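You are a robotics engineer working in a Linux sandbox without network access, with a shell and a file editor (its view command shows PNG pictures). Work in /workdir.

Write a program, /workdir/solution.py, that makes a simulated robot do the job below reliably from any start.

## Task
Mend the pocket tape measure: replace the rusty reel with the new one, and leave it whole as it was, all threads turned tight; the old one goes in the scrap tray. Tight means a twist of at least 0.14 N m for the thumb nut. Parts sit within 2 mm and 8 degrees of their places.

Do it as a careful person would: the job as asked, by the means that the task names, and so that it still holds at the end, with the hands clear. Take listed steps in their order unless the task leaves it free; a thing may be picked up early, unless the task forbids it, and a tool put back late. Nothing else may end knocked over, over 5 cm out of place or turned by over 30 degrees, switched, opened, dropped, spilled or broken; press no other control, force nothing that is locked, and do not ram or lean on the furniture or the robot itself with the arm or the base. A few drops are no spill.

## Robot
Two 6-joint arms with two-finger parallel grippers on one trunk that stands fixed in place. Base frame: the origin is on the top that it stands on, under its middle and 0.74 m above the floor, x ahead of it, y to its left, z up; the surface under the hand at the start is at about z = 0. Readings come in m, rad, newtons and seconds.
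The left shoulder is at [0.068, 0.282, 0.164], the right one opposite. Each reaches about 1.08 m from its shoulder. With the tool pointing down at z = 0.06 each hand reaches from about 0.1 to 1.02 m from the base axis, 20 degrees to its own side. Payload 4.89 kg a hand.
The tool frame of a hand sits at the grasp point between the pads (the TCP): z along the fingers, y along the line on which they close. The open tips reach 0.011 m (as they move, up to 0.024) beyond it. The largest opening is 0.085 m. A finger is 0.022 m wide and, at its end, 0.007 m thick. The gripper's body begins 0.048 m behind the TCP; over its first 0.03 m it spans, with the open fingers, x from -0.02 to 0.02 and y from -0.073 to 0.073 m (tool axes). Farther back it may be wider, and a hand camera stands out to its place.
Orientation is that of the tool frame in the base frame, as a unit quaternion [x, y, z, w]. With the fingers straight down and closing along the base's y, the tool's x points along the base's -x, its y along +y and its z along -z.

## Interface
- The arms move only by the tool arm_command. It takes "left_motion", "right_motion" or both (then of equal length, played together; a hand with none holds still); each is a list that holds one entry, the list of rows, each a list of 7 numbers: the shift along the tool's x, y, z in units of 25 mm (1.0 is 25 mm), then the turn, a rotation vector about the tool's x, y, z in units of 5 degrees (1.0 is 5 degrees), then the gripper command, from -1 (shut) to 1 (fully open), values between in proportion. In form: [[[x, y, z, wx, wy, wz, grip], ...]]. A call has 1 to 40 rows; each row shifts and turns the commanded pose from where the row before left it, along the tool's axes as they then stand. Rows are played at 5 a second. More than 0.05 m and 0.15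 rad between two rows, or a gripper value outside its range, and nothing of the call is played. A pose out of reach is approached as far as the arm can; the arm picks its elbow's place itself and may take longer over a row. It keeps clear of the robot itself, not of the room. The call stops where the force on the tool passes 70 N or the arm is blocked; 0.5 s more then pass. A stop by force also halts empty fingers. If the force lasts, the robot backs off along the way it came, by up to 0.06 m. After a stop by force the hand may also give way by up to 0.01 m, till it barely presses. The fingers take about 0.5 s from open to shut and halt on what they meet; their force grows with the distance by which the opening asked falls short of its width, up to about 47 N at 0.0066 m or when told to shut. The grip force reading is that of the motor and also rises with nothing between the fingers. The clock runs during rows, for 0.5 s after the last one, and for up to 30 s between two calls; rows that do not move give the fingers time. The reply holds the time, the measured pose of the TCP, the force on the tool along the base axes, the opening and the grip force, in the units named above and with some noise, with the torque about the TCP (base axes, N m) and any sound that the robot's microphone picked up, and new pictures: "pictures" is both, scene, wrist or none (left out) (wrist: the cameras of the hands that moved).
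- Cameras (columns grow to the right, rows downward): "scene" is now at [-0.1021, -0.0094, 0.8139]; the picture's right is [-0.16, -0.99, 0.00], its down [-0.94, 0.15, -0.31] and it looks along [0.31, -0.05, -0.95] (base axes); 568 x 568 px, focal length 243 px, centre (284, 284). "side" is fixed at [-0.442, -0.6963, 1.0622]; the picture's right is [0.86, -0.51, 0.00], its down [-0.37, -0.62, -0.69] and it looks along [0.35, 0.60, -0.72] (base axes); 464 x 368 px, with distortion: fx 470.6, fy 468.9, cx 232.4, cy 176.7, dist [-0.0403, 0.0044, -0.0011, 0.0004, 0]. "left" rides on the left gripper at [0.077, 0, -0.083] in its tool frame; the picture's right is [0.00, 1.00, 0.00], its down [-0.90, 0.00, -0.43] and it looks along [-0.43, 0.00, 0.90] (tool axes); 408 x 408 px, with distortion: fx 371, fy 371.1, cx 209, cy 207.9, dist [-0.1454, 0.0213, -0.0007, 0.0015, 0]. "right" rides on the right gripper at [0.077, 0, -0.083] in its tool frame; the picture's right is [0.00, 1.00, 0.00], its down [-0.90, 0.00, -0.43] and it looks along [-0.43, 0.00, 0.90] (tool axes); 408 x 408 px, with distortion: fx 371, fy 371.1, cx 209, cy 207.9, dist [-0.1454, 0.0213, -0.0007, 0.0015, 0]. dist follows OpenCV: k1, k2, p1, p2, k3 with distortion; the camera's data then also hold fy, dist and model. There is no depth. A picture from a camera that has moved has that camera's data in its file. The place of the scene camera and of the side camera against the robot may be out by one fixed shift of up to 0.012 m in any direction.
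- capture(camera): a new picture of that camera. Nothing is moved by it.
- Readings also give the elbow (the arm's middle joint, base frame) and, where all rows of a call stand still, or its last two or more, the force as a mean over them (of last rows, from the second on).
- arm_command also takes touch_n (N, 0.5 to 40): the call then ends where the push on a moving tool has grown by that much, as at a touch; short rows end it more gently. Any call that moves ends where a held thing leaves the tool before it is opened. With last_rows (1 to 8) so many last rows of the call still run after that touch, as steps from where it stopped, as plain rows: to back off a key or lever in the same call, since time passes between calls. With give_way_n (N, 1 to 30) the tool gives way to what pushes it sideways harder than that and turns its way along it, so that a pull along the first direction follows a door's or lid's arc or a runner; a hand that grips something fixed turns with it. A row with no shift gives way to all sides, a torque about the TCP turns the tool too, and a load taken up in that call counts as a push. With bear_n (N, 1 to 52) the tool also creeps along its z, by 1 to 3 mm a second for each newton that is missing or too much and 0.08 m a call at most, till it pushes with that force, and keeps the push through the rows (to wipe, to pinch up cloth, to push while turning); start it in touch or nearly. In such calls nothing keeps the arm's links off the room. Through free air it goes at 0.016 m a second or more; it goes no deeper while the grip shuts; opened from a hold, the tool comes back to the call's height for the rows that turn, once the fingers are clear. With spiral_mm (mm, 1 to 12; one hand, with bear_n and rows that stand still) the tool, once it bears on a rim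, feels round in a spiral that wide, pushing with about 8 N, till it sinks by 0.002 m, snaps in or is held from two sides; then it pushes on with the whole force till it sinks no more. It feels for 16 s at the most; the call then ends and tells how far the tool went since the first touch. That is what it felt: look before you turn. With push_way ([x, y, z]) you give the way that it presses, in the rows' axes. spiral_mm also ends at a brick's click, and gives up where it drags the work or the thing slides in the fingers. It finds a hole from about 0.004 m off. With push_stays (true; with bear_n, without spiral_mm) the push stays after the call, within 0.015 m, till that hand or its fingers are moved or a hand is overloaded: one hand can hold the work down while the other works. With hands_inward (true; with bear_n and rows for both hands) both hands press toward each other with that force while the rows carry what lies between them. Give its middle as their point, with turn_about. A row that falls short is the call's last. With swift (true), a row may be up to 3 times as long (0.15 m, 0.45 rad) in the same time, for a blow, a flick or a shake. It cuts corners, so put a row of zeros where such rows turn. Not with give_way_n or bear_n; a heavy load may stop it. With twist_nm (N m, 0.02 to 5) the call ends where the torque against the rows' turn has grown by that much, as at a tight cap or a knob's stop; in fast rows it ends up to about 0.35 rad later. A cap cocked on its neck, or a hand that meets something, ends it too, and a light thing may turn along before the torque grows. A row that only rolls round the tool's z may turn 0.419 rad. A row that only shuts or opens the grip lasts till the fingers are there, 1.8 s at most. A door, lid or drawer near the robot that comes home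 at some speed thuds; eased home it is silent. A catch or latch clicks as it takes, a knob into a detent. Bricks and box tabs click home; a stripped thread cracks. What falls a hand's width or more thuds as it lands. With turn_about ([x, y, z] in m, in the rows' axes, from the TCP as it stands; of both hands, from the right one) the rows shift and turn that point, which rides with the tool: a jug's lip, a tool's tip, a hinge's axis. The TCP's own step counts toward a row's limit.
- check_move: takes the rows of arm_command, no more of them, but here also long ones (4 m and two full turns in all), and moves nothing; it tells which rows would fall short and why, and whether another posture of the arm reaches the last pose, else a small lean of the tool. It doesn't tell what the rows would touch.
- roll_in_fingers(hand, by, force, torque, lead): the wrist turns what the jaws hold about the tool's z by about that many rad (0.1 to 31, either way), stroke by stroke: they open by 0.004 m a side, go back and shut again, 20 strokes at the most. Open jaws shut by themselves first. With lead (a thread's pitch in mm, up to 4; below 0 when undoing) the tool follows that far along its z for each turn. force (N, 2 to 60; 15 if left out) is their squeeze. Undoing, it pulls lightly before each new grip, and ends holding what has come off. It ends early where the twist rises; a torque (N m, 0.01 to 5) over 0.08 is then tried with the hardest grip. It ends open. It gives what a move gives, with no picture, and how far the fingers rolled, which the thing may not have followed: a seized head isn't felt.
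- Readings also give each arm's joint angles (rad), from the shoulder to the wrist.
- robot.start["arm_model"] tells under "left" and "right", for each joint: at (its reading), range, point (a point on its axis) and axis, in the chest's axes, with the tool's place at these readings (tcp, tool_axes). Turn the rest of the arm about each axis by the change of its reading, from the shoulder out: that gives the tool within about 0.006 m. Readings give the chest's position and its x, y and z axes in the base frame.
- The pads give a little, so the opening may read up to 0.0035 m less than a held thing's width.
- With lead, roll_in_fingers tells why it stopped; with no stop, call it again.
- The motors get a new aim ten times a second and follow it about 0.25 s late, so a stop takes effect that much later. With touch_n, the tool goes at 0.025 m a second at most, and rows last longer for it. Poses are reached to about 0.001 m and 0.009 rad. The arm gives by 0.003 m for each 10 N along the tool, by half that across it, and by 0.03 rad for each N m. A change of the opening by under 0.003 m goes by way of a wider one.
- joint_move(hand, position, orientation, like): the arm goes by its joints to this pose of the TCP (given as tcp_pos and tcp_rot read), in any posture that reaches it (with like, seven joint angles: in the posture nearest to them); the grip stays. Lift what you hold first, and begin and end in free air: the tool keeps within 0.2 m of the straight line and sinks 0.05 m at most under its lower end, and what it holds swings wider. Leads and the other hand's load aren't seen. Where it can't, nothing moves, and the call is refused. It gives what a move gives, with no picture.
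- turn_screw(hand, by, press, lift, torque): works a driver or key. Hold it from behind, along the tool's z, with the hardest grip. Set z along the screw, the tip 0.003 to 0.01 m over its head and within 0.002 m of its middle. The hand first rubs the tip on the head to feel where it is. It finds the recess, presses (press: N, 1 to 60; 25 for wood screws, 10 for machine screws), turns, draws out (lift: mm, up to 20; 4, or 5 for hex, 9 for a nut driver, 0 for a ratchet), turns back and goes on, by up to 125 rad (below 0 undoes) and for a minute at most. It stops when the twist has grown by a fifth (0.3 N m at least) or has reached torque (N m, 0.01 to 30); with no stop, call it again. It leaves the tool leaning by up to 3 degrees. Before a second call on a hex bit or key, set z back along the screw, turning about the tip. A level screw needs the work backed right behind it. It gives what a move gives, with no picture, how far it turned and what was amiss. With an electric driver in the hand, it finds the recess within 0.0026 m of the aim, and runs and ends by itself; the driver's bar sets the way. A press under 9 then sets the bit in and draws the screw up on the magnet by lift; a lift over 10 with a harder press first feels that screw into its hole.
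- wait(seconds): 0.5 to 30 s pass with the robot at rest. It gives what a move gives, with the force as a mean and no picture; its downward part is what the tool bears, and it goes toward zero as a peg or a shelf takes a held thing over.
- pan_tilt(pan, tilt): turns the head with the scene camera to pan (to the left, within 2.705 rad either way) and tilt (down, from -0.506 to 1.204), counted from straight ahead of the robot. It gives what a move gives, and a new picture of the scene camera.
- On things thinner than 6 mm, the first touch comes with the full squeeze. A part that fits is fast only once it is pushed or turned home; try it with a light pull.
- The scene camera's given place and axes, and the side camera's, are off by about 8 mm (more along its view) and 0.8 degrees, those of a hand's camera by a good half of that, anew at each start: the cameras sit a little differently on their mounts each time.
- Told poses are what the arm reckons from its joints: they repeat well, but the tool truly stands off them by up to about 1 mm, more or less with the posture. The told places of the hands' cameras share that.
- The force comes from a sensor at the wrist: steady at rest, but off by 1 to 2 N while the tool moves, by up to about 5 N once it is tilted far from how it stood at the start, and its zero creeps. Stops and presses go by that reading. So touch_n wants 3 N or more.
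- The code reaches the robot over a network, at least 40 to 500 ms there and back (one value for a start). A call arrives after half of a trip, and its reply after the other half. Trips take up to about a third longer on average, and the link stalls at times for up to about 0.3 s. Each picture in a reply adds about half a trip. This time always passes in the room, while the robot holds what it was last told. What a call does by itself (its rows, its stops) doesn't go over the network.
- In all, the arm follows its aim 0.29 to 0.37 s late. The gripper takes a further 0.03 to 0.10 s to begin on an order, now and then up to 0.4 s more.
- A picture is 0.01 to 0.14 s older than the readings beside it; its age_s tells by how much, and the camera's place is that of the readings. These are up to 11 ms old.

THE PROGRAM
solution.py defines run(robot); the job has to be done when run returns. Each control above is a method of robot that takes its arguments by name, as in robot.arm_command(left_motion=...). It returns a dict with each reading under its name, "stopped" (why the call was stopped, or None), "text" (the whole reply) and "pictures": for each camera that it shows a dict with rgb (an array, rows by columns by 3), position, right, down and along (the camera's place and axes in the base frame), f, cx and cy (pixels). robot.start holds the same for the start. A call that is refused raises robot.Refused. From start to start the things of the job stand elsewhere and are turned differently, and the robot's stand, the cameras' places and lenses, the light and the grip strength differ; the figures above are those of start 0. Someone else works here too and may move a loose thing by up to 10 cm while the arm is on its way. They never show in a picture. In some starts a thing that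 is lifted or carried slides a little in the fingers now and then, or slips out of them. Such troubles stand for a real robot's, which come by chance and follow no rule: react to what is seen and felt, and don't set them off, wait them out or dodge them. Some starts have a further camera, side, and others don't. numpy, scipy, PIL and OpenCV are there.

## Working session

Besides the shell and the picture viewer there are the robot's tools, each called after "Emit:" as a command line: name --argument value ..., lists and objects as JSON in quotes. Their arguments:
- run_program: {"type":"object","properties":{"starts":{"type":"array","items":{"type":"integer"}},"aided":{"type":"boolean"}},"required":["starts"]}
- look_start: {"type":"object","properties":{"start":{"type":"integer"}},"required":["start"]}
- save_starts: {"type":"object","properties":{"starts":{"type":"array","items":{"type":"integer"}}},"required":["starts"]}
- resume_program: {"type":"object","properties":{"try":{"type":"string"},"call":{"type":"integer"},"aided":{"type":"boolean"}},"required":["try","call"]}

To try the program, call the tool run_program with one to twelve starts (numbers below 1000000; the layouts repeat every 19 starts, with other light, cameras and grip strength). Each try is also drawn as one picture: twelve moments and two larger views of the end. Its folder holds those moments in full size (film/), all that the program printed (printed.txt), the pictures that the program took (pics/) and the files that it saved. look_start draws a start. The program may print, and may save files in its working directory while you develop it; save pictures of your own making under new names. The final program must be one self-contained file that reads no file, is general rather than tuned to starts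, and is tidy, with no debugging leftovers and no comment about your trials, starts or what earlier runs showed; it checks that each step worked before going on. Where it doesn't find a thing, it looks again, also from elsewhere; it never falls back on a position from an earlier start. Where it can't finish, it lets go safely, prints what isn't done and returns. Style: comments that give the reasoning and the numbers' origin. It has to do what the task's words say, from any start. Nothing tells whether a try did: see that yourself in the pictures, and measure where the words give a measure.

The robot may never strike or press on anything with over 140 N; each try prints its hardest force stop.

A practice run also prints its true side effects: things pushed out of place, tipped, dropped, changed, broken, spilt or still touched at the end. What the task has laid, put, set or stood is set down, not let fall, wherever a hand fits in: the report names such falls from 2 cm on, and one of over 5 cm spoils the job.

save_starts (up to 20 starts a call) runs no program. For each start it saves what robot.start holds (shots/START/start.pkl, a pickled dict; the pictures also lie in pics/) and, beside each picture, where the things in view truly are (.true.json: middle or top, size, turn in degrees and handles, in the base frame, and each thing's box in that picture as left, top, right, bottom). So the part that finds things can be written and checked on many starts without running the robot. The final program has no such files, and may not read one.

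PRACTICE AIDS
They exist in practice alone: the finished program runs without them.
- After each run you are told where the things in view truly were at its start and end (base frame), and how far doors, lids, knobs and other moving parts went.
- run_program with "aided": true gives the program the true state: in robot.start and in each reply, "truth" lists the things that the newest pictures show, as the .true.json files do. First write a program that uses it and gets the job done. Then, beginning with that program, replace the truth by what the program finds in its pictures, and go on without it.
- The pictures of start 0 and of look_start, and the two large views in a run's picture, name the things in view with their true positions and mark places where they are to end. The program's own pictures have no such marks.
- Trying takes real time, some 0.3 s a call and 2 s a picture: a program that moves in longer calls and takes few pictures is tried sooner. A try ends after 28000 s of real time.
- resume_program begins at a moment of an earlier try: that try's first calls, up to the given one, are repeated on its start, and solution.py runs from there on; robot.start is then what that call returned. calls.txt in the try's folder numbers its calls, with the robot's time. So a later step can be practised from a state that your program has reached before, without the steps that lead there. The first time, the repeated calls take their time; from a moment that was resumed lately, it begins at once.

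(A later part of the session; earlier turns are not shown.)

```bash
cd /workdir && sed -n 1,480p src/d_job.py
```

```text
# --------------------------------------------------------------------------------------
# Handling the parts.
# --------------------------------------------------------------------------------------

@dataclass
class Grip:
    """How a part is held from above."""
    height: float       # of the TCP over the part's foot
    width: float        # what the opening then reads
    opening: float      # to pass over it
    turns: np.ndarray   # tool yaws against the part's that suit, the best first
    radius: float       # of the part with all that stands out


ANY_TURN = rad(np.arange(0.0, 360, 15))
# The fingertips stay 4 mm over the nut's foot.
NUT_GRIP = Grip(0.0285, 0.0192, 0.034, ANY_TURN, 0.012)
# On its side it topples from 31 degrees on. The radius is the room that a hand leaning so far needs.
LYING_NUT_GRIP, TOPPLE = Grip(0.030, 0.0192, 0.034, rad([0, 180]), 0.04), rad(-48)
# Pairs of facets face each other at these yaws.
COVER_GRIP = Grip(0.024, 0.0575, 0.074, rad([-50, -30, 130, 150, -10, 170, -70, 110, -90, 90]), 0.043)
# The fingertips stay over the case's lip, and these yaws keep them off the tail.
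REEL_GRIP = Grip(0.0338, 0.0445, 0.062, rad([-50, -35, -65, -20, -85, 130, 145, 115, 160, 95, -5, 175]), 0.048)
BY_NUT = Grip(NUT_SEAT + NUT_GRIP.height, 0.0192, 0.034, ANY_TURN, 0.048)
BY_POST = Grip(0.052, 0.005, 0.025, ANY_TURN, 0.048)

LOOK_OPENING = 0.074        # the fingers are out of the camera's way
CAMERA_OUT, CAMERA_UP = 0.077, 0.083
CARRY = 0.04                # a carried part's foot: just over the post, so a slip is a short fall
STAND_BACK = 0.05           # from this far behind its goal the camera sees past what is carried
# Where the right hand surveys from, as (x, y, yaw); the left hand mirrors it.
SURVEY = [(0.2, -0.2, -90), (0.22, 0.08, -90), (0.22, 0.2, 0), (0.22, -0.12, 0)]


class Part:
    def __init__(self, name, looks, grip=None):
        self.name, self.looks, self.grip = name, looks, grip
        self.look = looks[0]
        self.place = None       # where it was last seen or put
        self.apart = False      # it lies by itself, not on the case
        self.blocked = []       # tool yaws at which the fingers did not get down to it

    def shunned(self, yaws):
        """1 for a yaw that brings the fingers down where they were blocked, 0 for one square to that."""
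        return sum(np.cos(yaws - yaw) ** 4 for yaw in self.blocked)


def distance(a, b):
    return float(np.linalg.norm(np.subtract(a[:2], b[:2])))


def longest_run(yaws, clear):
    runs = [run for run in np.split(np.arange(len(yaws)), np.flatnonzero(np.diff(clear.astype(int))) + 1)
            if clear[run[0]]]
    return yaws[max(runs, key=len)] if runs else yaws[:0]


def stand_back(state, foot=0.0):
    """Where a load waits before it goes to this state, at which its foot is at that height."""
    return pose(state[:3] - STAND_BACK * unit(state[3]), state[2] - foot + CARRY, *state[3:])


class Bench:
    """The table with its loose things, and one hand at a time that looks at them and moves them."""

    def __init__(self, robot):
        self.hands = make_hands(robot)
        self.hand = self.hands[1]
        self.case = Part("tape measure", [CLOSED_CASE], BY_NUT)
        self.nut = Part("thumb nut", [NUT], NUT_GRIP)
        self.cover = Part("cover", [COVER], COVER_GRIP)
        self.rusty = Part("rusty reel", [RUSTY_REEL], REEL_GRIP)
        self.new = Part("new reel", [NEW_REEL], REEL_GRIP)
        self.tray = Part("scrap tray", [SCRAP_TRAY])
        self.case.apart = self.new.apart = True
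        self.table = ground((0.15, 0), 0.4, 0.005)
        self.bare = None        # where the table was seen bare
        self.view = None        # the last close view
        self.held, self.held_at = None, None
        self.fallen = None      # a part that may not lie flat

    def use(self, hand):
        if hand is not self.hand:
            self.hand.park()
            self.hand = hand
            hand.to_gate()

    def others(self, part):
        return [other for other in (self.case, self.nut, self.cover, self.rusty, self.new)
                if other not in (part, self.fallen) and other.apart and other.place is not None]

    # ---- looking
    def hide_leaflet(self, view):
        if self.hand.leaflet is not None and view.tcp[2] > 0.15:
            view.hide(leaflet_corners(self.hand.leaflet))
        return view

    def survey(self):
        """Views of all the table from high up; they also tell where the leaflet stands and what is bare."""
        hand, views = self.hand, []
        hand.opening = FULL_OPENING
        if hand.state[2] < TRAVEL_Z - 0.01:
            hand.to_gate()
        for x, y, yaw in SURVEY:
            xy = (x, -hand.side * y)
            yaws = hand.yaws(xy, rad(1))
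            hand.travel(pose(xy, TRAVEL_Z, yaws[abs(wrap(yaws + hand.side * rad(yaw))).argmin()]), TRAVEL_Z)
            views.append(View(hand))
        if hand.leaflet is None:
            hand.leaflet = hand.other.leaflet = find_leaflet(views)
        views = [self.hide_leaflet(view) for view in views]
        self.bare = np.max([view.sample("bare", self.table) for view in views], 0)
        return views

    def viewpoints(self, xy, lowest, radius):
        """The lowest states from which the camera sees past the mast within radius of xy, at one height and slant."""
        hand, along = self.hand, np.linspace(0, 0.75, 12)[:, None]
        for z in [z for z in (HOVER_Z, 0.11, 0.15, 0.21, 0.27, TRAVEL_Z) if z >= lowest]:
            best = []
            for slant in rad([28, 15, 38]):
                ahead = CAMERA_OUT - (z + CAMERA_UP - 0.015) * np.tan(slant)
                states = np.array([pose(xy[:2] - ahead * unit(yaw)[:2], z, yaw) for yaw in hand.yaws(xy, rad(10))])
                eyes = states[:, :3] + CAMERA_OUT * unit(states[:, 3]) + CAMERA_UP * UP
                sight = eyes + along[..., None] * ([*xy[:2], 0.015] - eyes)
                free = np.min([segment_distance(sight, np.array(a), np.array(b)) - r - along * radius
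                               for a, b, r in MAST], (0, 1))
                states = states[(hand.clearance(states, LOOK_OPENING) > 0.004) & (free > 0.006)]
                best = states if len(states) > len(best) + 6 or not len(best) else best
            if len(best) >= 4:
                return best
        raise Trouble(f"the {hand.name} hand has no view of {np.round(xy[:2], 2)}")

    def look_from(self, state):
        self.hand.opening = LOOK_OPENING
        self.hand.travel(state)
        return self.hide_leaflet(View(self.hand))

    def look(self, xy, lowest=HOVER_Z, turn=0.0, radius=0.02):
        """A view of xy, from about the present yaw or from one that differs by turn."""
        states = self.viewpoints(xy, lowest, radius)
        return self.look_from(states[abs(abs(states[:, 3] - self.hand.state[3]) - turn).argmin()])

    def walk_round(self, states):
        """Four views spread over these viewpoints, from the nearer end on."""
        states = states[np.linspace(0.1 * len(states), 0.9 * len(states) - 1, 4).astype(int)]
        first, last = abs(states[[0, -1], 3] - self.hand.state[3])
        return [self.look_from(state) for state in (states if first < last else states[::-1])]

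    def rough(self, views, part, centre, half, wrong=()):
        """(score, look, place) for each way in which the part may show, the likeliest first."""
        taken = [other.place for other in self.others(part)] + list(wrong) if part.grip else []
        found = [(look, *detect(views, look, 0.0, centre, half, taken)) for look in part.looks]
        return sorted(((score, look, place) for look, place, score in found if score > 0.2), key=lambda f: -f[0])

    def calibrate(self, view, part, look, place):
        """Walk the camera round a part to learn how the camera sits, if that promises to tell much more
        than is known: a large part and a wide arc tell most. Says whether it did."""
        hand, states = self.hand, self.viewpoints(place, HOVER_Z, part.grip.radius)
        worth = look.radius * min(np.ptp(states[:, 3]), rad(200))
        if worth < 1.25 * hand.calibration:
            return False
        views = [view, *self.walk_round(states), self.look(place, states[0, 2] + 0.06, rad(60), part.grip.radius)]
        found = [detect([view], look, place[Z], place, 0.03) for view in views]
        if (np.median([score for _, score in found]) > 0.3
                and calibrate(views, look, np.median([place for place, _ in found], 0))):
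            hand.calibration = worth
        return True

    def close_look(self, part, turn):
        """Measure the part near where it is thought to be, following it if it lies off to a side."""
        walked = False
        for _ in range(4):
            view = self.view = self.look(part.place, HOVER_Z, turn, part.grip.radius)
            found = self.rough([view], part, part.place, 0.14)
            if not found:
                return False
            for _, look, place in found:
                place[Z] = 0.0 if part is self.case else floor_under([view], look, place)
            if not walked and distance(found[0][2], part.place) < 0.03 and self.calibrate(view, part, *found[0][1:]):
                if not self.hand.calibration:
                    return False
                walked, turn = True, 0.0
                continue
            fits = [(*measure([view], look, detect([view], look, place[Z], place, 0.02)[0]), look, score)
                    for score, look, place in found]
            place, agree, look, score = max(fits, key=lambda f: f[1] + 0.3 * f[3])
            if agree < 0.4:
                place = found[0][2]
            moved = distance(place, part.place)
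            if agree < 0.4 and moved < 0.025:
                return False
            part.place, turn = place, 0.0
            if moved < 0.025:
                part.look = look
                return True
        return False

    def look_round(self, part):
        """Measure a part that may lie askew or on top of another, following it if it lies off to a side."""
        for _ in range(2):
            views = self.walk_round(self.viewpoints(part.place, 0.11, part.grip.radius))
            # The hub of a reel is much like the nut.
            taken = [other.place for other in self.others(part) if other.grip is REEL_GRIP and part is self.nut]
            found = [(*detect(views, look, foot, part.place, 0.1, taken), look)
                     for look in part.looks for foot in np.arange(0, CARRY, TRAY_FLOOR)]
            place, score, look = max(found, key=lambda f: f[1])
            if score < 0.12:
                return False
            moved = distance(place, part.place)
            part.place, agree = measure_askew(views, look, place)
            if moved < 0.04:
                part.look, self.view = look, views[-1]
                return agree > 0.35
        return False

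    def locate(self, part):
        """Find a part exactly. Where it is not where it was, search ever wider, with both hands."""
        last, wrong = part.place, []
        for search in ("close", "close", "near", "near", "survey", "again", "other hand", "again"):
            if search == "other hand":
                self.use(self.hand.other)
                wrong = []
            if search == "near" and last is not None:
                found = self.rough([self.look(last, 0.21, rad(100))], part, last, 0.19, wrong)
            elif search in ("survey", "other hand", "again"):
                views = views if search == "again" else self.survey()
                found = self.rough(views, part, (0.12, 0), 0.42, wrong)
            else:
                found = [(1, None, last)] if last is not None else []
            if found:
                part.place = found[0][2]
                if self.look_round(part) if part is self.fallen else self.close_look(part, rad(70) if wrong else 0.0):
                    return
                wrong.append(found[0][2] if search != "close" else np.full(2, np.inf))
        part.place, self.fallen = last, self.fallen or part
        raise Trouble(f"the {part.name} was not found")

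    def locate_tray(self):
        """The tray is too large for a close view, and a few mm are of no matter."""
        for search in ("near", "near", "survey", "other hand"):
            if search == "other hand":
                self.use(self.hand.other)
            if search == "near" and self.tray.place is not None:
                found = self.rough([self.look(self.tray.place, 0.21)], self.tray, self.tray.place, 0.19)
            else:
                found = self.rough(self.survey(), self.tray, (0.12, 0), 0.42)
            if found:
                settled = self.tray.place is not None and distance(found[0][2], self.tray.place) < 0.03
                self.tray.place = found[0][2]
                if settled or search != "near":
                    return
        raise Trouble("the scrap tray was not found")

    # ---- choosing
    def room(self, hand, xy):
        """The share of all yaws at which the hand can work at xy and look at it past a load."""
        states = np.array([pose(xy, COVER_GRIP.height, yaw) for yaw in hand.yaws(xy, rad(20))])
        behind = hand.clearance([stand_back(state) for state in states], 0.06, hand.other.park_state())
        return float(((hand.column_clearance(states, LOOK_OPENING) > 0.002) & (behind > 0.002)).mean())

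    def suits(self, part, spot):
        return True

    def free_spot(self, part, near, hands):
        """A bare spot, clear of the other parts, that is close to near and roomy for all these hands."""
        # Up to 15 mm of a tray's shiny side mirror the wood.
        radius = max(part.grip.radius, 0.025) + 0.015
        free = cv2.filter2D(self.bare, -1, ring_kernel(0, radius, 0.005), borderType=cv2.BORDER_CONSTANT) > 0.99
        spots = self.table[::3, ::3][free[::3, ::3]]
        for other in self.others(part) + [self.tray] * (self.tray.place is not None):
            apart = radius + (other.grip.radius + 0.008 if other.grip else 0.082)
            spots = spots[np.linalg.norm(spots[:, :2] - other.place[:2], axis=1) > apart]
        best = (-np.inf, None)
        for spot in sorted(spots, key=lambda spot: distance(spot, near)):
            cost = 2 * distance(spot, near)
            if 0.85 - cost <= best[0]:
                break
            room = min(self.room(hand, spot) for hand in hands)
            if room > 0.2 and min(room, 0.85) - cost > best[0] and self.suits(part, spot):
                best = (min(room, 0.85) - cost, spot)
        if best[1] is None:
            raise Trouble(f"no free spot for the {part.name}")
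        return best[1]

    def grip_states(self, hand, grip, place, turns, lean):
        """The states that hold a part at place, and the clearance of each."""
        yaws = hand.in_range(turns, place)
        reach = tip_reach(grip.width)
        # A leaning hand keeps its fingertips where they were, and a little higher for their lower corner.
        tip = place[:3] + (grip.height - reach + 0.005 * abs(np.sin(lean))) * UP
        states = np.array([pose(tip, tip[2], yaw, lean) for yaw in yaws])
        states[:, :3] -= reach * tool_axes(states)[..., 2]
        return states, hand.column_clearance(states, grip.opening)

    def way(self, hand, part, goal, lean=0.0):
        """The best pair of states to take a part and to put it at goal (x, y, z and perhaps yaw), or None."""
        grip, free_yaw = part.grip, len(goal) == 3
        takes, take_room = self.grip_states(hand, grip, part.place, part.place[YAW] + grip.turns, lean)
        puts, put_room = self.grip_states(hand, grip, goal, ANY_TURN if free_yaw else goal[YAW] + grip.turns, lean)
        if part is not self.case:
            behind = [stand_back(state, goal[Z]) for state in puts]
            put_room = np.minimum(put_room, hand.clearance(behind, grip.width, hand.other.park_state()))
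        # What blocked the fingers may be the mast or the leaflet, nearer than was thought.
        take_room -= 0.003 * len(part.blocked)
        room = np.minimum(take_room[:, None], put_room)
        if not free_yaw:
            room[~np.eye(len(room), dtype=bool)] = -1
        rank = 0 if grip.turns is ANY_TURN else np.arange(len(takes))[:, None]
        turning = abs(takes[:, 3:4] - puts[:, 3]) + abs(takes[:, 3:4] - hand.state[3])
        merit = np.minimum(room, 0.015) - 0.001 * rank - 0.0004 * turning - 0.03 * part.shunned(takes[:, 3:4])
        merit = np.where(room > 0, merit, -np.inf)
        take, put = np.unravel_index(merit.argmax(), merit.shape)
        return (takes[take], puts[put]) if room[take, put] > 0 else None

    # ---- taking and putting
    def held_place(self, tcp=None, yaw=None):
        """Where the held part is, by the measured pose or for a given one."""
        tcp = self.hand.position if tcp is None else tcp
        yaw = self.hand.unwrapped_yaw(self.hand.axes) if yaw is None else yaw
        return np.r_[tcp + spin(yaw) @ self.held_at[:3], yaw + self.held_at[YAW], 0, 0]

    def note_held(self, place):
        yaw = self.hand.unwrapped_yaw(self.hand.axes)
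        self.held_at = np.r_[spin(-yaw) @ (place[:3] - self.hand.position), wrap(place[YAW] - yaw)]

    def take(self, part, state):
        """Close the fingers on a part, and see how it sits in them while its height is still known."""
        hand, grip = self.hand, part.grip
        hand.opening = grip.opening
        hand.travel(pose(state, max(state[2] + 0.02, HOVER_Z), *state[3:]))
        stopped = hand.run(hand.line(state, 0.004) + hand.still(), touch_n=5)
        if stopped or np.linalg.norm(hand.position - state[:3]) > 0.002:
            part.blocked.append(state[3])
            raise Trouble(f"the fingers did not get down to the {part.name}")
        hand.fingers(0)
        if abs(hand.width - grip.width) > 0.004:
            raise Trouble(f"the grip on the {part.name} failed")
        place, agree = fit([View(hand)], part.look, part.place, (X, Y, YAW), (12, 6, 3, 2))
        self.held, hand.load, part.blocked = part, grip.radius, []
        self.note_held(place if agree > 0.3 else part.place)
        if part.place[Z] == 0:
            self.bare[np.linalg.norm(self.table - part.place[:3], axis=-1) < part.look.radius + 0.01] = 1

    def lift(self, foot=CARRY):
        """Straight up and slowly, as the part may have to slide off the post."""
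        self.hand.rise(foot - self.held_at[Z], 0.006)
        if not self.hand.holding:
            raise Trouble(f"the {self.held.name} slipped out")

    def state_for(self, goal, put):
        """The state near put that brings the held part, as it sits in the fingers, to goal."""
        yaw = put[3] if len(goal) == 3 else put[3] + wrap(goal[YAW] - self.held_at[YAW] - put[3])
        return np.r_[goal[:3] - spin(yaw) @ self.held_at[:3], yaw, put[4:]]

    def carry(self, state):
        """To above this state, with the load at its carrying height."""
        height = CARRY - self.held_at[Z]
        self.hand.travel(pose(state, height, *state[3:]), height)

    def view_past_load(self, state):
        """Look at the goal from behind it, and check that the load still sits as it was taken."""
        part = self.held
        self.carry(stand_back(state))
        view, expected = View(self.hand), self.held_place()
        place, agree = fit([view], part.look, expected, (X, Y, YAW), (10, 6, 3, 2))
        firm = agree > 0.25 and distance(place, expected) < 0.001
        if firm:
            self.note_held(place)
        outline = np.c_[SHELL, np.zeros(len(SHELL))] if part is self.cover else circle(part.grip.width / 2 + 0.002, 16)[0]
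        if part.grip is REEL_GRIP:
            outline = np.r_[outline, [[0.039, -0.02, 0], [0.039, -0.031, 0]]]
        view.hide(to_base(at_heights(1.04 * outline, -0.002, part.look.top + 0.001), place))
        return view, firm

    def let_go(self):
        hand, part = self.hand, self.held
        hand.unload()
        part.place = self.held_place()
        hand.fingers(part.grip.opening)
        self.held, hand.load = None, 0.0
        hand.rise(HOVER_Z)

    def set_down(self, state):
        """Lower the load until it rests, so that it does not fall; a part that slid rests sooner."""
        hand = self.hand
        self.carry(state)
        touched = hand.feel_down(state[2] + 0.006, state[2] - 0.005)
        if not hand.holding:
            raise Trouble(f"the {self.held.name} slipped out")
        if not touched or hand.position[2] > state[2] + 0.012:
            raise Trouble(f"the {self.held.name} did not come to rest where it should")
        self.let_go()

    def lay_aside(self, near, hands=None, tip_by=0.0):
        """Put the load on a free spot, after a look that it is still free."""
        hand, part, lean = self.hand, self.held, self.hand.state[4] + tip_by
        for _ in range(6):
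            spot = self.free_spot(part, near, hands or [hand])
            puts, room = self.grip_states(hand, part.grip, spot, ANY_TURN, lean)
            room = np.minimum(room, hand.clearance([stand_back(state) for state in puts]))
            if room.max() > 0:
                merit = np.minimum(room, 0.01) - 0.001 * abs(puts[:, 3] - hand.state[3]) - (room <= 0)
                state = self.state_for(spot, puts[merit.argmax()])
                view, _ = self.view_past_load(state)
                if share([view], "bare", disc(spot, 0, part.grip.radius + 0.005)) > 0.85:
                    part.apart = True
                    return self.set_down(state)
            self.bare[np.linalg.norm(self.table - spot, axis=-1) < 0.01] = 0
        raise Trouble(f"no free spot for the {part.name}")

    def move_aside(self, part, near, hands=None, refresh=None):
        """Move a part to a free spot with whichever hand can take it, leaning if it must."""
        for lean in rad([0, 15, -15, 28, -28]):
            for hand in (self.hand, self.hand.other):
                if self.way(hand, part, self.free_spot(part, near, hands or [hand]), lean):
                    if hand is not self.hand:
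                        self.use(hand)
                        (refresh or self.locate)(part)
                    way = self.way(self.hand, part, self.free_spot(part, near, hands or [self.hand]), lean)
                    if way:
                        self.take(part, way[0])
                        self.lift()
                        return self.lay_aside(near, hands)
        raise Trouble(f"neither hand can take the {part.name}")

    def fetch(self, part, goal):
        """Take a loose part so that it can be put at goal, handing it on by the table if need be."""
        for _ in range(4):
            self.locate(part)
            way = self.way(self.hand, part, goal)
            if way:
                self.take(part, way[0])
                self.lift()
                return way[1]
            if self.way(self.hand.other, part, goal):
                self.use(self.hand.other)
            else:
                self.move_aside(part, self.case.place, self.hands)
        raise Trouble(f"the {part.name} cannot be brought where it belongs")

    # ---- after a fall
    def askew_way(self, hand, part):
        """(merit, state, state to come from) to take a part with the hand as askew as it, or as there is room for."""
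        grip, place, ways = part.grip, part.place, [(-np.inf, None, None)]
        reach = tip_reach(grip.width)
        tip = to_base((grip.height - reach) * UP, place)
        for share_of_tilt in (1, 0.6, 0.3, 0):
            for upright in hand.in_range(place[YAW] + grip.turns, place):
                axes = tilt_of(share_of_tilt * place).as_matrix() @ tool_axes(pose(tip, 0, upright))
                yaw, lean, bank = wrap(Rotation.from_matrix(axes).as_euler("ZYX") - [upright, 0, np.pi])
                corner = tip[2] - abs(axes[2, :2]) @ [FINGER_WIDTH / 2, grip.opening / 2 + FINGER_THICKNESS]
                state = raised(np.r_[tip - reach * axes[:, 2], upright + yaw, lean, bank], max(0.002 - corner, 0))
                above = state - np.r_[0.045 * axes[:, 2], 0, 0, 0]
                room = hand.clearance(np.linspace(state, above, 3), grip.opening, hand.other.park_state()).min()
                amiss = np.linalg.norm(place[TILT_X:]) * (1 - share_of_tilt) + 0.5 * abs(bank)
                if room > 0:
                    ways.append((20 * min(room, 0.01) - amiss - part.shunned(state[3]), state, above))
        return max(ways, key=lambda way: way[0])

    def pick_out(self, part):
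        """Take a part that lies askew, on another or on its side, and lay it flat on the table."""
        hand, on_side = self.hand, part.look is NUT_ON_SIDE
        _, state, above = self.askew_way(hand, part)
        if state is None:
            self.use(hand.other)
            raise Trouble(f"the {hand.name} hand has no room to take the {part.name}")
        hand.opening = part.grip.opening
        hand.travel(above, 0.1)
        part.blocked.append(state[3])       # until it has worked
        hand.run(hand.line(state, 0.003) + hand.still(), touch_n=5)
        if np.linalg.norm(hand.position - state[:3]) > 0.004:
            hand.run(hand.line(above, 0.02))
            raise Trouble(f"the fingers did not get down to the {part.name}")
        hand.fingers(0)
        if abs(hand.width - part.grip.width) > 0.25 * part.grip.width:
            raise Trouble(f"the grip on the {part.name} failed")
        self.held, hand.load, part.blocked = part, part.grip.radius, []
        self.held_at = np.array([0, 0, -part.grip.height, wrap(part.place[YAW] - state[3])])
        self.lift(CARRY + part.look.radius * np.linalg.norm(part.place[TILT_X:]))
        hand.travel(pose(hand.state, hand.state[2], hand.state[3]), hand.state[2])
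```

```bash
cd /workdir && sed -n 481,980p src/d_job.py
```

```text
        if on_side:     # it will hang 10 mm under its middle, which swings out with the lean
            self.held_at[:3] = (part.grip.height - 0.009) * tool_axes(pose((0, 0), 0, 0, TOPPLE))[:, 2] - 0.01 * UP
        self.lay_aside(part.place, tip_by=TOPPLE * on_side)


# --------------------------------------------------------------------------------------
# The job. The case is light and loose. While the nut runs free, the hand that turns it also presses
# it on the table, whose friction holds about 0.007 N m for each newton. That cannot tighten it, for
# the nut slides in the pads from 13 N on; so for the last part the other hand pins the case.
# --------------------------------------------------------------------------------------

RUN_PRESS = 10                          # holds against the free thread, which takes 0.03 N m
THREAD_TURNS, LOOSE_NUT = 6.1, 0.031    # the nut is off after that many turns, and then rests at this height
TIGHT = 0.14 + 0.06                     # what the task asks, and twice the error of the torque reading
FIRM = 0.3                              # a little under the twist at which the pads ride over the nut's corners
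# The holder's shut fingers come from the side and set their lower edge on the cover's square corner,
# the only spot that is far enough from the nut. Banked by 50 degrees, its upper knuckle clears the
# other gripper by 2 cm and its lower one a tray's rim by 1 cm. 30 N hold over 0.3 N m.
CORNER, PIN_RADIUS, PIN_BANK, PIN_FORCE = rad(-43), 0.034, rad(50), 30
SWING = rad(45)                         # of the hand beside the holder: one flat of the eight-sided nut


@dataclass
class Stance:
    """How both hands stand to tighten the nut."""
    turner: Hand
    yaw: float          # of the turner, in the middle of its swing
    toward: float       # the direction from the nut to the holder
    turn: float         # how far the case must first be turned clockwise to bring its corner there
    pin: np.ndarray     # the holder's state at the touch
    ready: np.ndarray   # its upright state, with the wrist in the same place, from which it swings in
    room: float
    merit: float


class Job(Bench):
    def __init__(self, robot):
        super().__init__(robot)
        self.home = None            # where the tape measure lay
        self.nut_top = None         # TCP height at which shut fingers touched the seated nut
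        self.turns_out = 0.0
        self.tried = []             # stances that did not work
        self.nut_on = True
        self.stuck = False          # the nut is too tight for one hand to undo
        self.scrapped = self.renewed = self.jammed = self.shut = self.tight = self.shifted = self.finished = False

    def begin(self):
        for hand in self.hands:
            hand.rise(TRAVEL_Z + 0.02, 0.045)
        self.hand.other.park()
        views = self.survey()
        for part in (self.new, self.case, self.tray):
            found = self.rough(views, part, (0.12, 0), 0.42)
            part.place = found[0][2] if found else None

    def inspect(self, part=None):
        """See where the case is and what is on it; a part named is on it and gets its place from it."""
        self.locate(self.case)
        self.nut_on = self.case.look is CLOSED_CASE and nut_shows(self.view, self.case.place)
        self.case.grip = BY_NUT if self.nut_on else BY_POST
        self.renewed |= self.case.look is NEW_IN_CASE
        if self.home is None:
            self.home = self.case.place.copy()
        if part:
            part.place = self.seat(part)

    def seat(self, part):
        foot = {self.nut: LOOSE_NUT, self.cover: CASE_RIM}.get(part, CASE_FLOOR)
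        return self.case.place + [0, 0, foot, 0, 0, 0]

    def step(self):
        """Look at the case, and do what its state calls for next."""
        if self.bare is None:
            self.begin()
        if self.case.place is not None and self.home is None:
            self.use(self.roomier_hand())
        if self.fallen:
            return self.recover(self.fallen)
        self.inspect()
        look, place = self.case.look, self.case.place
        self.shut &= self.nut_on
        if self.tight:
            self.put_back()
        elif (self.shut or self.stuck) and self.stance(place):
            self.use_both_hands(self.stance(place))
        elif self.room(self.roomier_hand(), place) < 0.55 or self.nut_on and not self.stance(place):
            self.shifted = True
            self.move_aside(self.case, place, refresh=lambda _: self.inspect())
        elif self.nut_on and self.room(self.hand, self.case.place) < 0.55:
            self.use(self.hand.other)
        elif self.nut_on:
            self.screw_home() if self.renewed and not self.jammed else self.unscrew()
        elif look is CLOSED_CASE:
            self.fit_part(self.nut) if self.renewed and not self.jammed else self.take_cover_off()
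        elif look is NEW_IN_CASE:
            self.jammed = False
            self.fit_part(self.cover)
        elif look is RUSTY_IN_CASE or not self.scrapped:
            self.scrap()
        else:
            self.fit_part(self.new)

    def recover(self, part):
        """See how a fallen part lies, and put that right unless it lies flat and by itself."""
        if part is self.nut:
            part.looks = [FALLEN_NUT, NUT_ON_SIDE]
            self.inspect()
            part.apart = not self.nut_on
        if part.apart:
            self.locate(part)
            on_side = part.look is NUT_ON_SIDE
            askew = part.look.radius * np.linalg.norm(part.place[TILT_X:]) > 0.002
            in_case = part is not self.case and distance(part.place, self.case.place) < 0.02
            self.nut.grip = LYING_NUT_GRIP if on_side else NUT_GRIP
            if on_side or askew or in_case or part.place[Z] > TRAY_FLOOR + 0.003:
                return self.pick_out(part)
        self.fallen, self.nut.looks = None, [NUT, FALLEN_NUT] if part is self.nut else self.nut.looks

    def roomier_hand(self):
        return max((self.hand, self.hand.other),
                   key=lambda hand: min(self.room(hand, self.case.place), 0.7) + 0.05 * (hand is self.hand))

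    # ---- the nut
    def sweep(self):
        """The lowest and highest yaw between which the hand can turn on the nut."""
        yaws = self.hand.yaws(self.case.place)
        states = [pose(self.case.place, BY_NUT.height - 0.005, yaw) for yaw in yaws]
        yaws = longest_run(yaws, self.hand.column_clearance(states, BY_NUT.opening) > 0.002)
        if len(yaws) < 20:
            raise Trouble("no room to turn the nut")
        return yaws[0], yaws[-1]

    def grip_nut(self, yaw):
        hand = self.hand
        state = pose(self.case.place, BY_NUT.height + 0.0005, yaw)
        hand.opening = BY_NUT.opening
        above = pose(state, HOVER_Z, hand.state[3])
        if hand.state[2] < HOVER_Z + 0.005 and distance(hand.state, state) < 0.004:
            hand.run(hand.line(above) + hand.roll(yaw - above[3]))
        else:
            hand.travel(pose(state, HOVER_Z, yaw))
        if hand.run(hand.line(state, 0.004) + hand.still(), touch_n=5):
            raise Trouble("the fingers did not get down to the nut")
        hand.fingers(0)
        if abs(hand.width - BY_NUT.width) > 0.003:
            raise Trouble("the grip on the nut failed")

    def release_nut(self):
        """A press leaves the true aim unknown by some mm; in free air the measured pose tells it again."""
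        hand = self.hand
        hand.unload()
        hand.fingers(BY_NUT.opening)
        hand.rise(HOVER_Z)
        hand.trust_readings(1)

    def stroke(self, way):
        """One stroke on the nut, off (1) or on (-1). Returns how far it went on its thread, and how far
        the case turned along instead."""
        hand, before = self.hand, self.case.place[YAW]
        low, high = self.sweep()
        # Strokes that are no multiple of a half turn centre the nut from ever other sides.
        angle = max(angle for angle in rad([90, 135, 225, 270, 315]) if angle <= high - low)
        self.grip_nut(low if way > 0 else high)
        # The still rows give the press time to build up.
        stopped = hand.run(hand.still(4) + hand.roll(way * angle), bear_n=RUN_PRESS)
        if stopped:
            raise Trouble(f"turning the nut was stopped ({stopped})")
        self.release_nut()
        self.inspect()
        along = (way * (self.case.place[YAW] - before) + rad(20)) % (2 * np.pi) - rad(20)
        self.turns_out += way * (angle - along) / (2 * np.pi)
        return angle - along, along

    def turn_case(self, angle):
        """With no press on it the case follows the nut."""
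        low, high = self.sweep()
        angle = np.clip(angle, low - high, high - low)
        self.grip_nut(np.clip(self.hand.state[3], max(low, low - angle), min(high, high - angle)))
        self.hand.run(self.hand.roll(angle, 0.2))
        self.release_nut()

    def touch_nut(self):
        """The height at which shut fingers touch the top of the nut."""
        hand = self.hand
        hand.rise(HOVER_Z)
        hand.opening = 0
        hand.travel(pose(self.case.place, HOVER_Z, np.clip(hand.state[3], *self.sweep())))
        seated = NUT_SEAT + NUT_HEIGHT + tip_reach(0)
        touched = hand.feel_down(seated + 0.008, seated - 0.004)
        height = hand.position[2]
        hand.rise(HOVER_Z)
        if not touched:
            raise Trouble("the nut was not felt")
        return height

    def unscrew(self):
        hand, nut = self.hand, self.nut
        if self.nut_top is None:
            self.nut_top = self.touch_nut()
        while self.turns_out < THREAD_TURNS + 0.6:
            self.stuck = self.stroke(1)[0] < rad(30)
            if self.stuck or not self.nut_on:
                return
        nut.place = self.seat(nut)
        self.take(nut, pose(nut.place, LOOSE_NUT + NUT_GRIP.height, hand.state[3]))
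        # A short lift shows whether the case still hangs on the nut.
        hand.rise(hand.state[2] + 0.006, 0.003)
        view = View(hand)
        heights = [measure([view], CLOSED_CASE, self.case.place * [1, 1, 0, 1, 1, 1] + [0, 0, z, 0, 0, 0])[1]
                   for z in (0, 0.006)]
        if heights[1] > heights[0]:
            hand.feel_down(hand.state[2], hand.state[2] - 0.009)
            self.let_go()
            self.turns_out = 0.0
            raise Trouble("the nut was not off yet")
        self.case.looks = [CLOSED_CASE, RUSTY_IN_CASE, EMPTY_CASE, NEW_IN_CASE]
        self.lift()
        self.lay_aside(self.case.place)

    def screw_home(self):
        """Run the nut down until the case turns along with it, and check that it is as low as it was."""
        while self.turns_out > -3:
            went, along = self.stroke(-1)
            if not self.nut_on:
                return
            if went < rad(30) or along > rad(45) and self.turns_out < 1:
                break
        self.turns_out = 0.0
        self.jammed = self.touch_nut() > self.nut_top + 0.0013
        if self.jammed:
            raise Trouble("the nut does not go down")
        self.shut = True

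    def stance(self, place, margin=0.002):
        """The best way for both hands to meet at the case, or None. The case can be turned to suit it."""
        toward, sides = (grid.ravel() for grid in np.meshgrid(rad(np.arange(0.0, 360, 7.5)), [1, -1]))
        # The fingertips are wide enough for a corner that is 9 degrees off.
        turns = (place[YAW] + CORNER - toward) % (2 * np.pi)
        turns[abs(wrap(turns)) < rad(9)] = 0
        pins = np.array([pose(place[:3] + PIN_RADIUS * unit(angle), NUT_SEAT, angle + side * np.pi / 2, 0, side * PIN_BANK)
                         for angle, side in zip(toward, sides)])
        axes = tool_axes(pins)
        pins[:, :3] -= tip_reach(0) * axes[..., 2] + FINGER_THICKNESS * sides[:, None] * axes[..., 1]
        wrists = pins[:, :3] - WRIST_TO_TCP * axes[..., 2]
        stances = []
        for turner in [hand for hand in self.hands if self.room(hand, place) > 0.4]:
            holder = turner.other
            pins[:, 3] = holder.in_range(pins[:, 3], wrists)
            ready = np.array([pose(wrist, HOVER_Z, yaw) for wrist, yaw in zip(wrists, pins[:, 3])])
            work = np.array([pose(place, BY_NUT.height, yaw) for yaw in turner.in_range(toward + np.pi, place)])
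            room = [FAR_X - wrists[:, 0]]
            room += [holder.clearance(states, 0, work, True) for states in np.linspace(pins, ready, 4)[:3]]
            room += [holder.clearance(raised(ready, by), 0, work) for by in np.linspace(0, TRAVEL_Z - HOVER_Z, 4)]
            for swing in (-0.55 * SWING, 0.55 * SWING):
                swung = work + [0, 0, 0, swing, 0, 0]
                room += [turner.clearance(swung, BY_NUT.opening, pins, True), turner.column_clearance(swung, BY_NUT.opening)]
            room = np.min(room, 0)
            # 25 mm of room are plenty; what spares a turn of the case or a change of hands is worth some of it.
            merit = np.minimum(room, 0.025) - 0.005 * (turns > 0) - 0.0003 * turns - 0.01 * (turner is not self.hand)
            for tried in self.tried:
                merit -= 0.025 * (tried.turner is turner) * (abs(wrap(toward - tried.toward)) < rad(25))
            stances += [Stance(turner, work[k, 3], toward[k], turns[k], pins[k].copy(), ready[k], room[k], merit[k])
                        for k in np.flatnonzero(room > margin)]
        return max(stances, key=lambda stance: stance.merit, default=None)

    def suits(self, part, spot):
        return part is not self.case or self.stance(np.r_[spot, 0], 0.01) is not None

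    def use_both_hands(self, stance):
        """Tighten the nut, or break it loose, while the other hand pins the case."""
        hand, holder = self.hand, self.hand.other
        if stance.turner is not hand:
            return self.use(stance.turner)
        if stance.turn:
            return self.turn_case(-stance.turn)     # clockwise, which cannot loosen the nut
        self.tried.append(stance)
        self.stuck = False
        self.grip_nut(stance.yaw + SWING / 2)
        holder.opening = 0
        try:
            holder.travel(pose(stance.ready, TRAVEL_Z, stance.ready[3]), TRAVEL_Z)
            holder.travel(stance.ready)
            self.pin_case(holder, stance.pin)
            worked = self.tighten(stance.yaw) if self.shut else self.loosen(stance.yaw)
            self.tight = worked and self.shut
        finally:
            hand.fingers(0.025)
            if abs(holder.state[5]) > 0.03:
                holder.rise(stance.pin[2] + 0.008, 0.005)
                holder.run(holder.line(stance.ready, 0.02))
                holder.trust_readings(1)
            holder.travel(pose(holder.state, max(TRAVEL_Z, holder.state[2]), holder.state[3]))
            holder.park()
            self.release_nut()
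        if not worked:
            raise Trouble("the nut did not get tight" if self.shut else "the nut did not come loose")
        self.tried.pop()

    def pin_case(self, holder, pin):
        over = raised(pin, 0.008)
        stopped = holder.run(holder.line(0.85 * over + 0.15 * holder.state, 0.02) + holder.still(2))
        stopped = stopped or holder.run(holder.line(over, 0.004) + holder.still(2), touch_n=6)
        if stopped or np.linalg.norm(holder.position - over[:3]) > 0.003:
            raise Trouble(f"the {holder.name} hand did not get to the cover")
        zero = holder.push      # the reading is off by some N at this bank
        touched = holder.run(holder.line(raised(pin, -0.006), 0.0012) + holder.still(), touch_n=4)
        if not touched or abs(holder.position[2] - pin[2]) > 0.003:
            raise Trouble(f"the {holder.name} hand did not meet the cover")
        for _ in range(3):
            holder.run(holder.line(raised(holder.state, GIVE * (holder.push - zero - PIN_FORCE)), 0.002) + holder.still())
        if abs(holder.position[2] - pin[2]) > 0.005 or holder.push - zero < 0.7 * PIN_FORCE:
            raise Trouble(f"the {holder.name} hand slid off the cover")

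    def loosen(self, yaw):
        """Two strokes take the nut well past the part of the thread that binds."""
        hand, pinned = self.hand, self.hand.other.push
        for _ in range(2):
            hand.fingers(0.025)
            hand.run(hand.roll(yaw - SWING / 2 - hand.state[3]))
            hand.fingers(0)
            if hand.run(hand.roll(SWING, SWING / 10)) or hand.other.push < 0.4 * pinned or not hand.holding:
                return False
        return True

    def tighten(self, yaw):
        """Turn in small steps, with no press that would add friction, until the nut is tight.

        The nut may catch early and then go on, so the first stroke is always made in full. A weak grip
        may never reach the firm twist; then the nut has to bear the tight one in three strokes.
        """
        hand, pinned, peaks = self.hand, self.hand.other.push, []
        while len(peaks) < 12 and sum(peak > TIGHT for peak in peaks) < 3:
            hand.fingers(0.025)
            hand.run(hand.roll(yaw + SWING / 2 - hand.state[3]))
            zero = hand.twist_at_rest(3)
            hand.fingers(0)
            peaks.append(0.0)
            for _ in range(10):
                if hand.run(hand.roll(-SWING / 10)) or hand.other.push < 0.4 * pinned or not hand.holding:
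                    return False
                if hand.reading("moment")[2] - zero > TIGHT:
                    peaks[-1] = max(peaks[-1], hand.twist_at_rest() - zero)
                if peaks[-1] > FIRM and len(peaks) > 1:
                    return True
        return peaks[-1] > TIGHT

    # ---- the other parts
    def take_cover_off(self):
        self.cover.place, self.cover.apart = self.seat(self.cover), False
        self.move_aside(self.cover, self.case.place, refresh=self.inspect)

    def tray_goal(self):
        return np.r_[self.tray.place[:2], TRAY_FLOOR]

    def scrap(self):
        rusty = self.rusty
        rusty.apart = self.case.look is not RUSTY_IN_CASE
        if rusty.apart:
            self.locate(rusty)
            self.scrapped = share([self.view], "red", around(RUSTY_REEL, rusty.place)) > 0.5
            if self.scrapped:
                return
        self.locate_tray()
        if rusty.apart:
            put = self.fetch(rusty, self.tray_goal())
        else:
            rusty.place = self.seat(rusty)
            if not self.way(self.hand, rusty, self.tray_goal()) and self.way(self.hand.other, rusty, self.tray_goal()):
                self.use(self.hand.other)
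            self.inspect(rusty)
            way = self.way(self.hand, rusty, self.tray_goal())
            if not way:
                return self.move_aside(rusty, self.tray.place, self.hands, self.inspect)
            self.take(rusty, way[0])
            self.lift()
            put = way[1]
        # With its tail the reel's middle lies off its axis.
        goal = self.tray_goal() - spin(put[3] + self.held_at[YAW]) @ [0.007, -0.005, 0]
        state = self.state_for(goal, put)
        view, _ = self.view_past_load(state)
        if share([view], "red", disc(self.tray.place, 0, 0.05, TRAY_FLOOR)) < 0.85:
            raise Trouble("the scrap tray is no longer there")
        self.set_down(state)
        rusty.apart = True
        self.locate(rusty)
        self.scrapped = share([self.view], "red", around(RUSTY_REEL, rusty.place)) > 0.5

    def fit_part(self, part):
        """Bring a part over the post and lower it to its seat."""
        part.apart = True
        size = 3 if part is self.nut else 6
        put = self.fetch(part, self.seat(part)[:size])
        hand = self.hand
        view, firm = self.view_past_load(self.state_for(self.seat(part)[:size], put))
        if not firm:
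            raise Trouble(f"the {part.name} slid in the fingers")
        place, agree = fit([view], self.case.look, self.case.place, (X, Y, YAW), (10, 6, 3, 2))
        if agree < 0.4 or distance(place, self.case.place) > 0.006:
            raise Trouble("the case is no longer there")
        self.case.place = place
        seat = self.seat(part)[:size]
        state = self.state_for(seat, put)
        self.carry(state)
        self.lower_to_seat(state, state[2] + POST_TOP + 0.002 - seat[Z])
        part.apart = False
        if part is self.nut:
            self.turns_out = THREAD_TURNS
        self.let_go()

    def lower_to_seat(self, state, over_post):
        """The cover has 0.3 mm of play on the lip, less than the arm has in its joints. A part that rests
        too high is wiggled under a press too light to drag the case, until it drops in."""
        hand, part = self.hand, self.held
        hand.run(hand.line(pose(state, over_post, state[3]), 0.004) + hand.still())
        touched = hand.feel_down(over_post, state[2] - 0.004)
        for radius in (0.0015, 0.002, 0.0025, 0):
            gap = hand.position[2] - state[2]
            if not hand.holding:
                raise Trouble(f"the {part.name} slipped out")
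            if not touched or gap < -0.002:
                raise Trouble(f"the {part.name} did not meet its seat")
            if gap < 0.001:
                return
            if radius:
                hand.run(hand.still(2) + hand.wiggle(radius), bear_n=3)
        raise Trouble(f"the {part.name} stuck {1000 * gap:.0f} mm over its seat")

    def put_back(self):
        """Lay the tape measure as it lay: tightening has turned it, and it may have been moved for room."""
        case = self.case
        miss = wrap(self.home[YAW] - case.place[YAW])
        if not self.shifted or distance(self.home, case.place) < 0.01:
            self.finished = abs(miss) < rad(8)
            if not self.finished:
                self.turn_case(miss)
            return
        for hand in (self.hand, self.hand.other):
            for part_of_turn in (1, 0.5, 0):
                goal = np.r_[self.home[:3], case.place[YAW] + part_of_turn * miss, 0, 0]
                way = self.way(hand, case, goal)
                if way and hand is not self.hand:
                    return self.use(hand)
                if way:
                    self.take(case, way[0])
                    self.lift()
                    return self.set_down(self.state_for(goal, way[1]))
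        raise Trouble("neither hand can put the tape measure back")

    # ---- the whole
    def make_safe(self):
        """Put down what is held and get the hand clear of the table."""
        hand = self.hand
        hand.unload()
        if self.held and hand.holding:
            self.lift()
            if hand.holding:
                return self.lay_aside(self.case.place)
        if self.held:
            self.fallen, self.held.place, self.held.apart = self.held, self.held_place(), True
        self.held, hand.load = None, 0.0
        if hand.opening == 0:
            hand.fingers(min(hand.width + 0.015, FULL_OPENING))
        hand.rise(HOVER_Z)

    def withdraw(self):
        try:
            self.make_safe()
        except Trouble:
            self.hand.feel_down(self.hand.state[2], tip_reach(0))
            self.let_go()
        try:
            self.hand.to_gate()
        except Trouble as trouble:
            print("Trouble:", trouble)

    def not_done(self):
        return [text for done, text in (
            (self.scrapped, "the rusty reel is not in the scrap tray"), (self.renewed, "the new reel is not in"),
            (self.shut, "the tape measure is not screwed shut"), (self.tight, "the nut is not tight"),
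            (self.finished, "the tape measure may not lie as it lay")) if not done]


def run(robot):
    job, troubles = Job(robot), 0
    for _ in range(80):
        try:
            job.make_safe()
            job.step()
            troubles = 0
        except Trouble as trouble:
            print("Trouble:", trouble)
            troubles += 1
        if job.finished or troubles >= 8:
            break
    job.withdraw()
    print("Not done: " + "; ".join(job.not_done()) if job.not_done() else "The tape measure is mended.")
```

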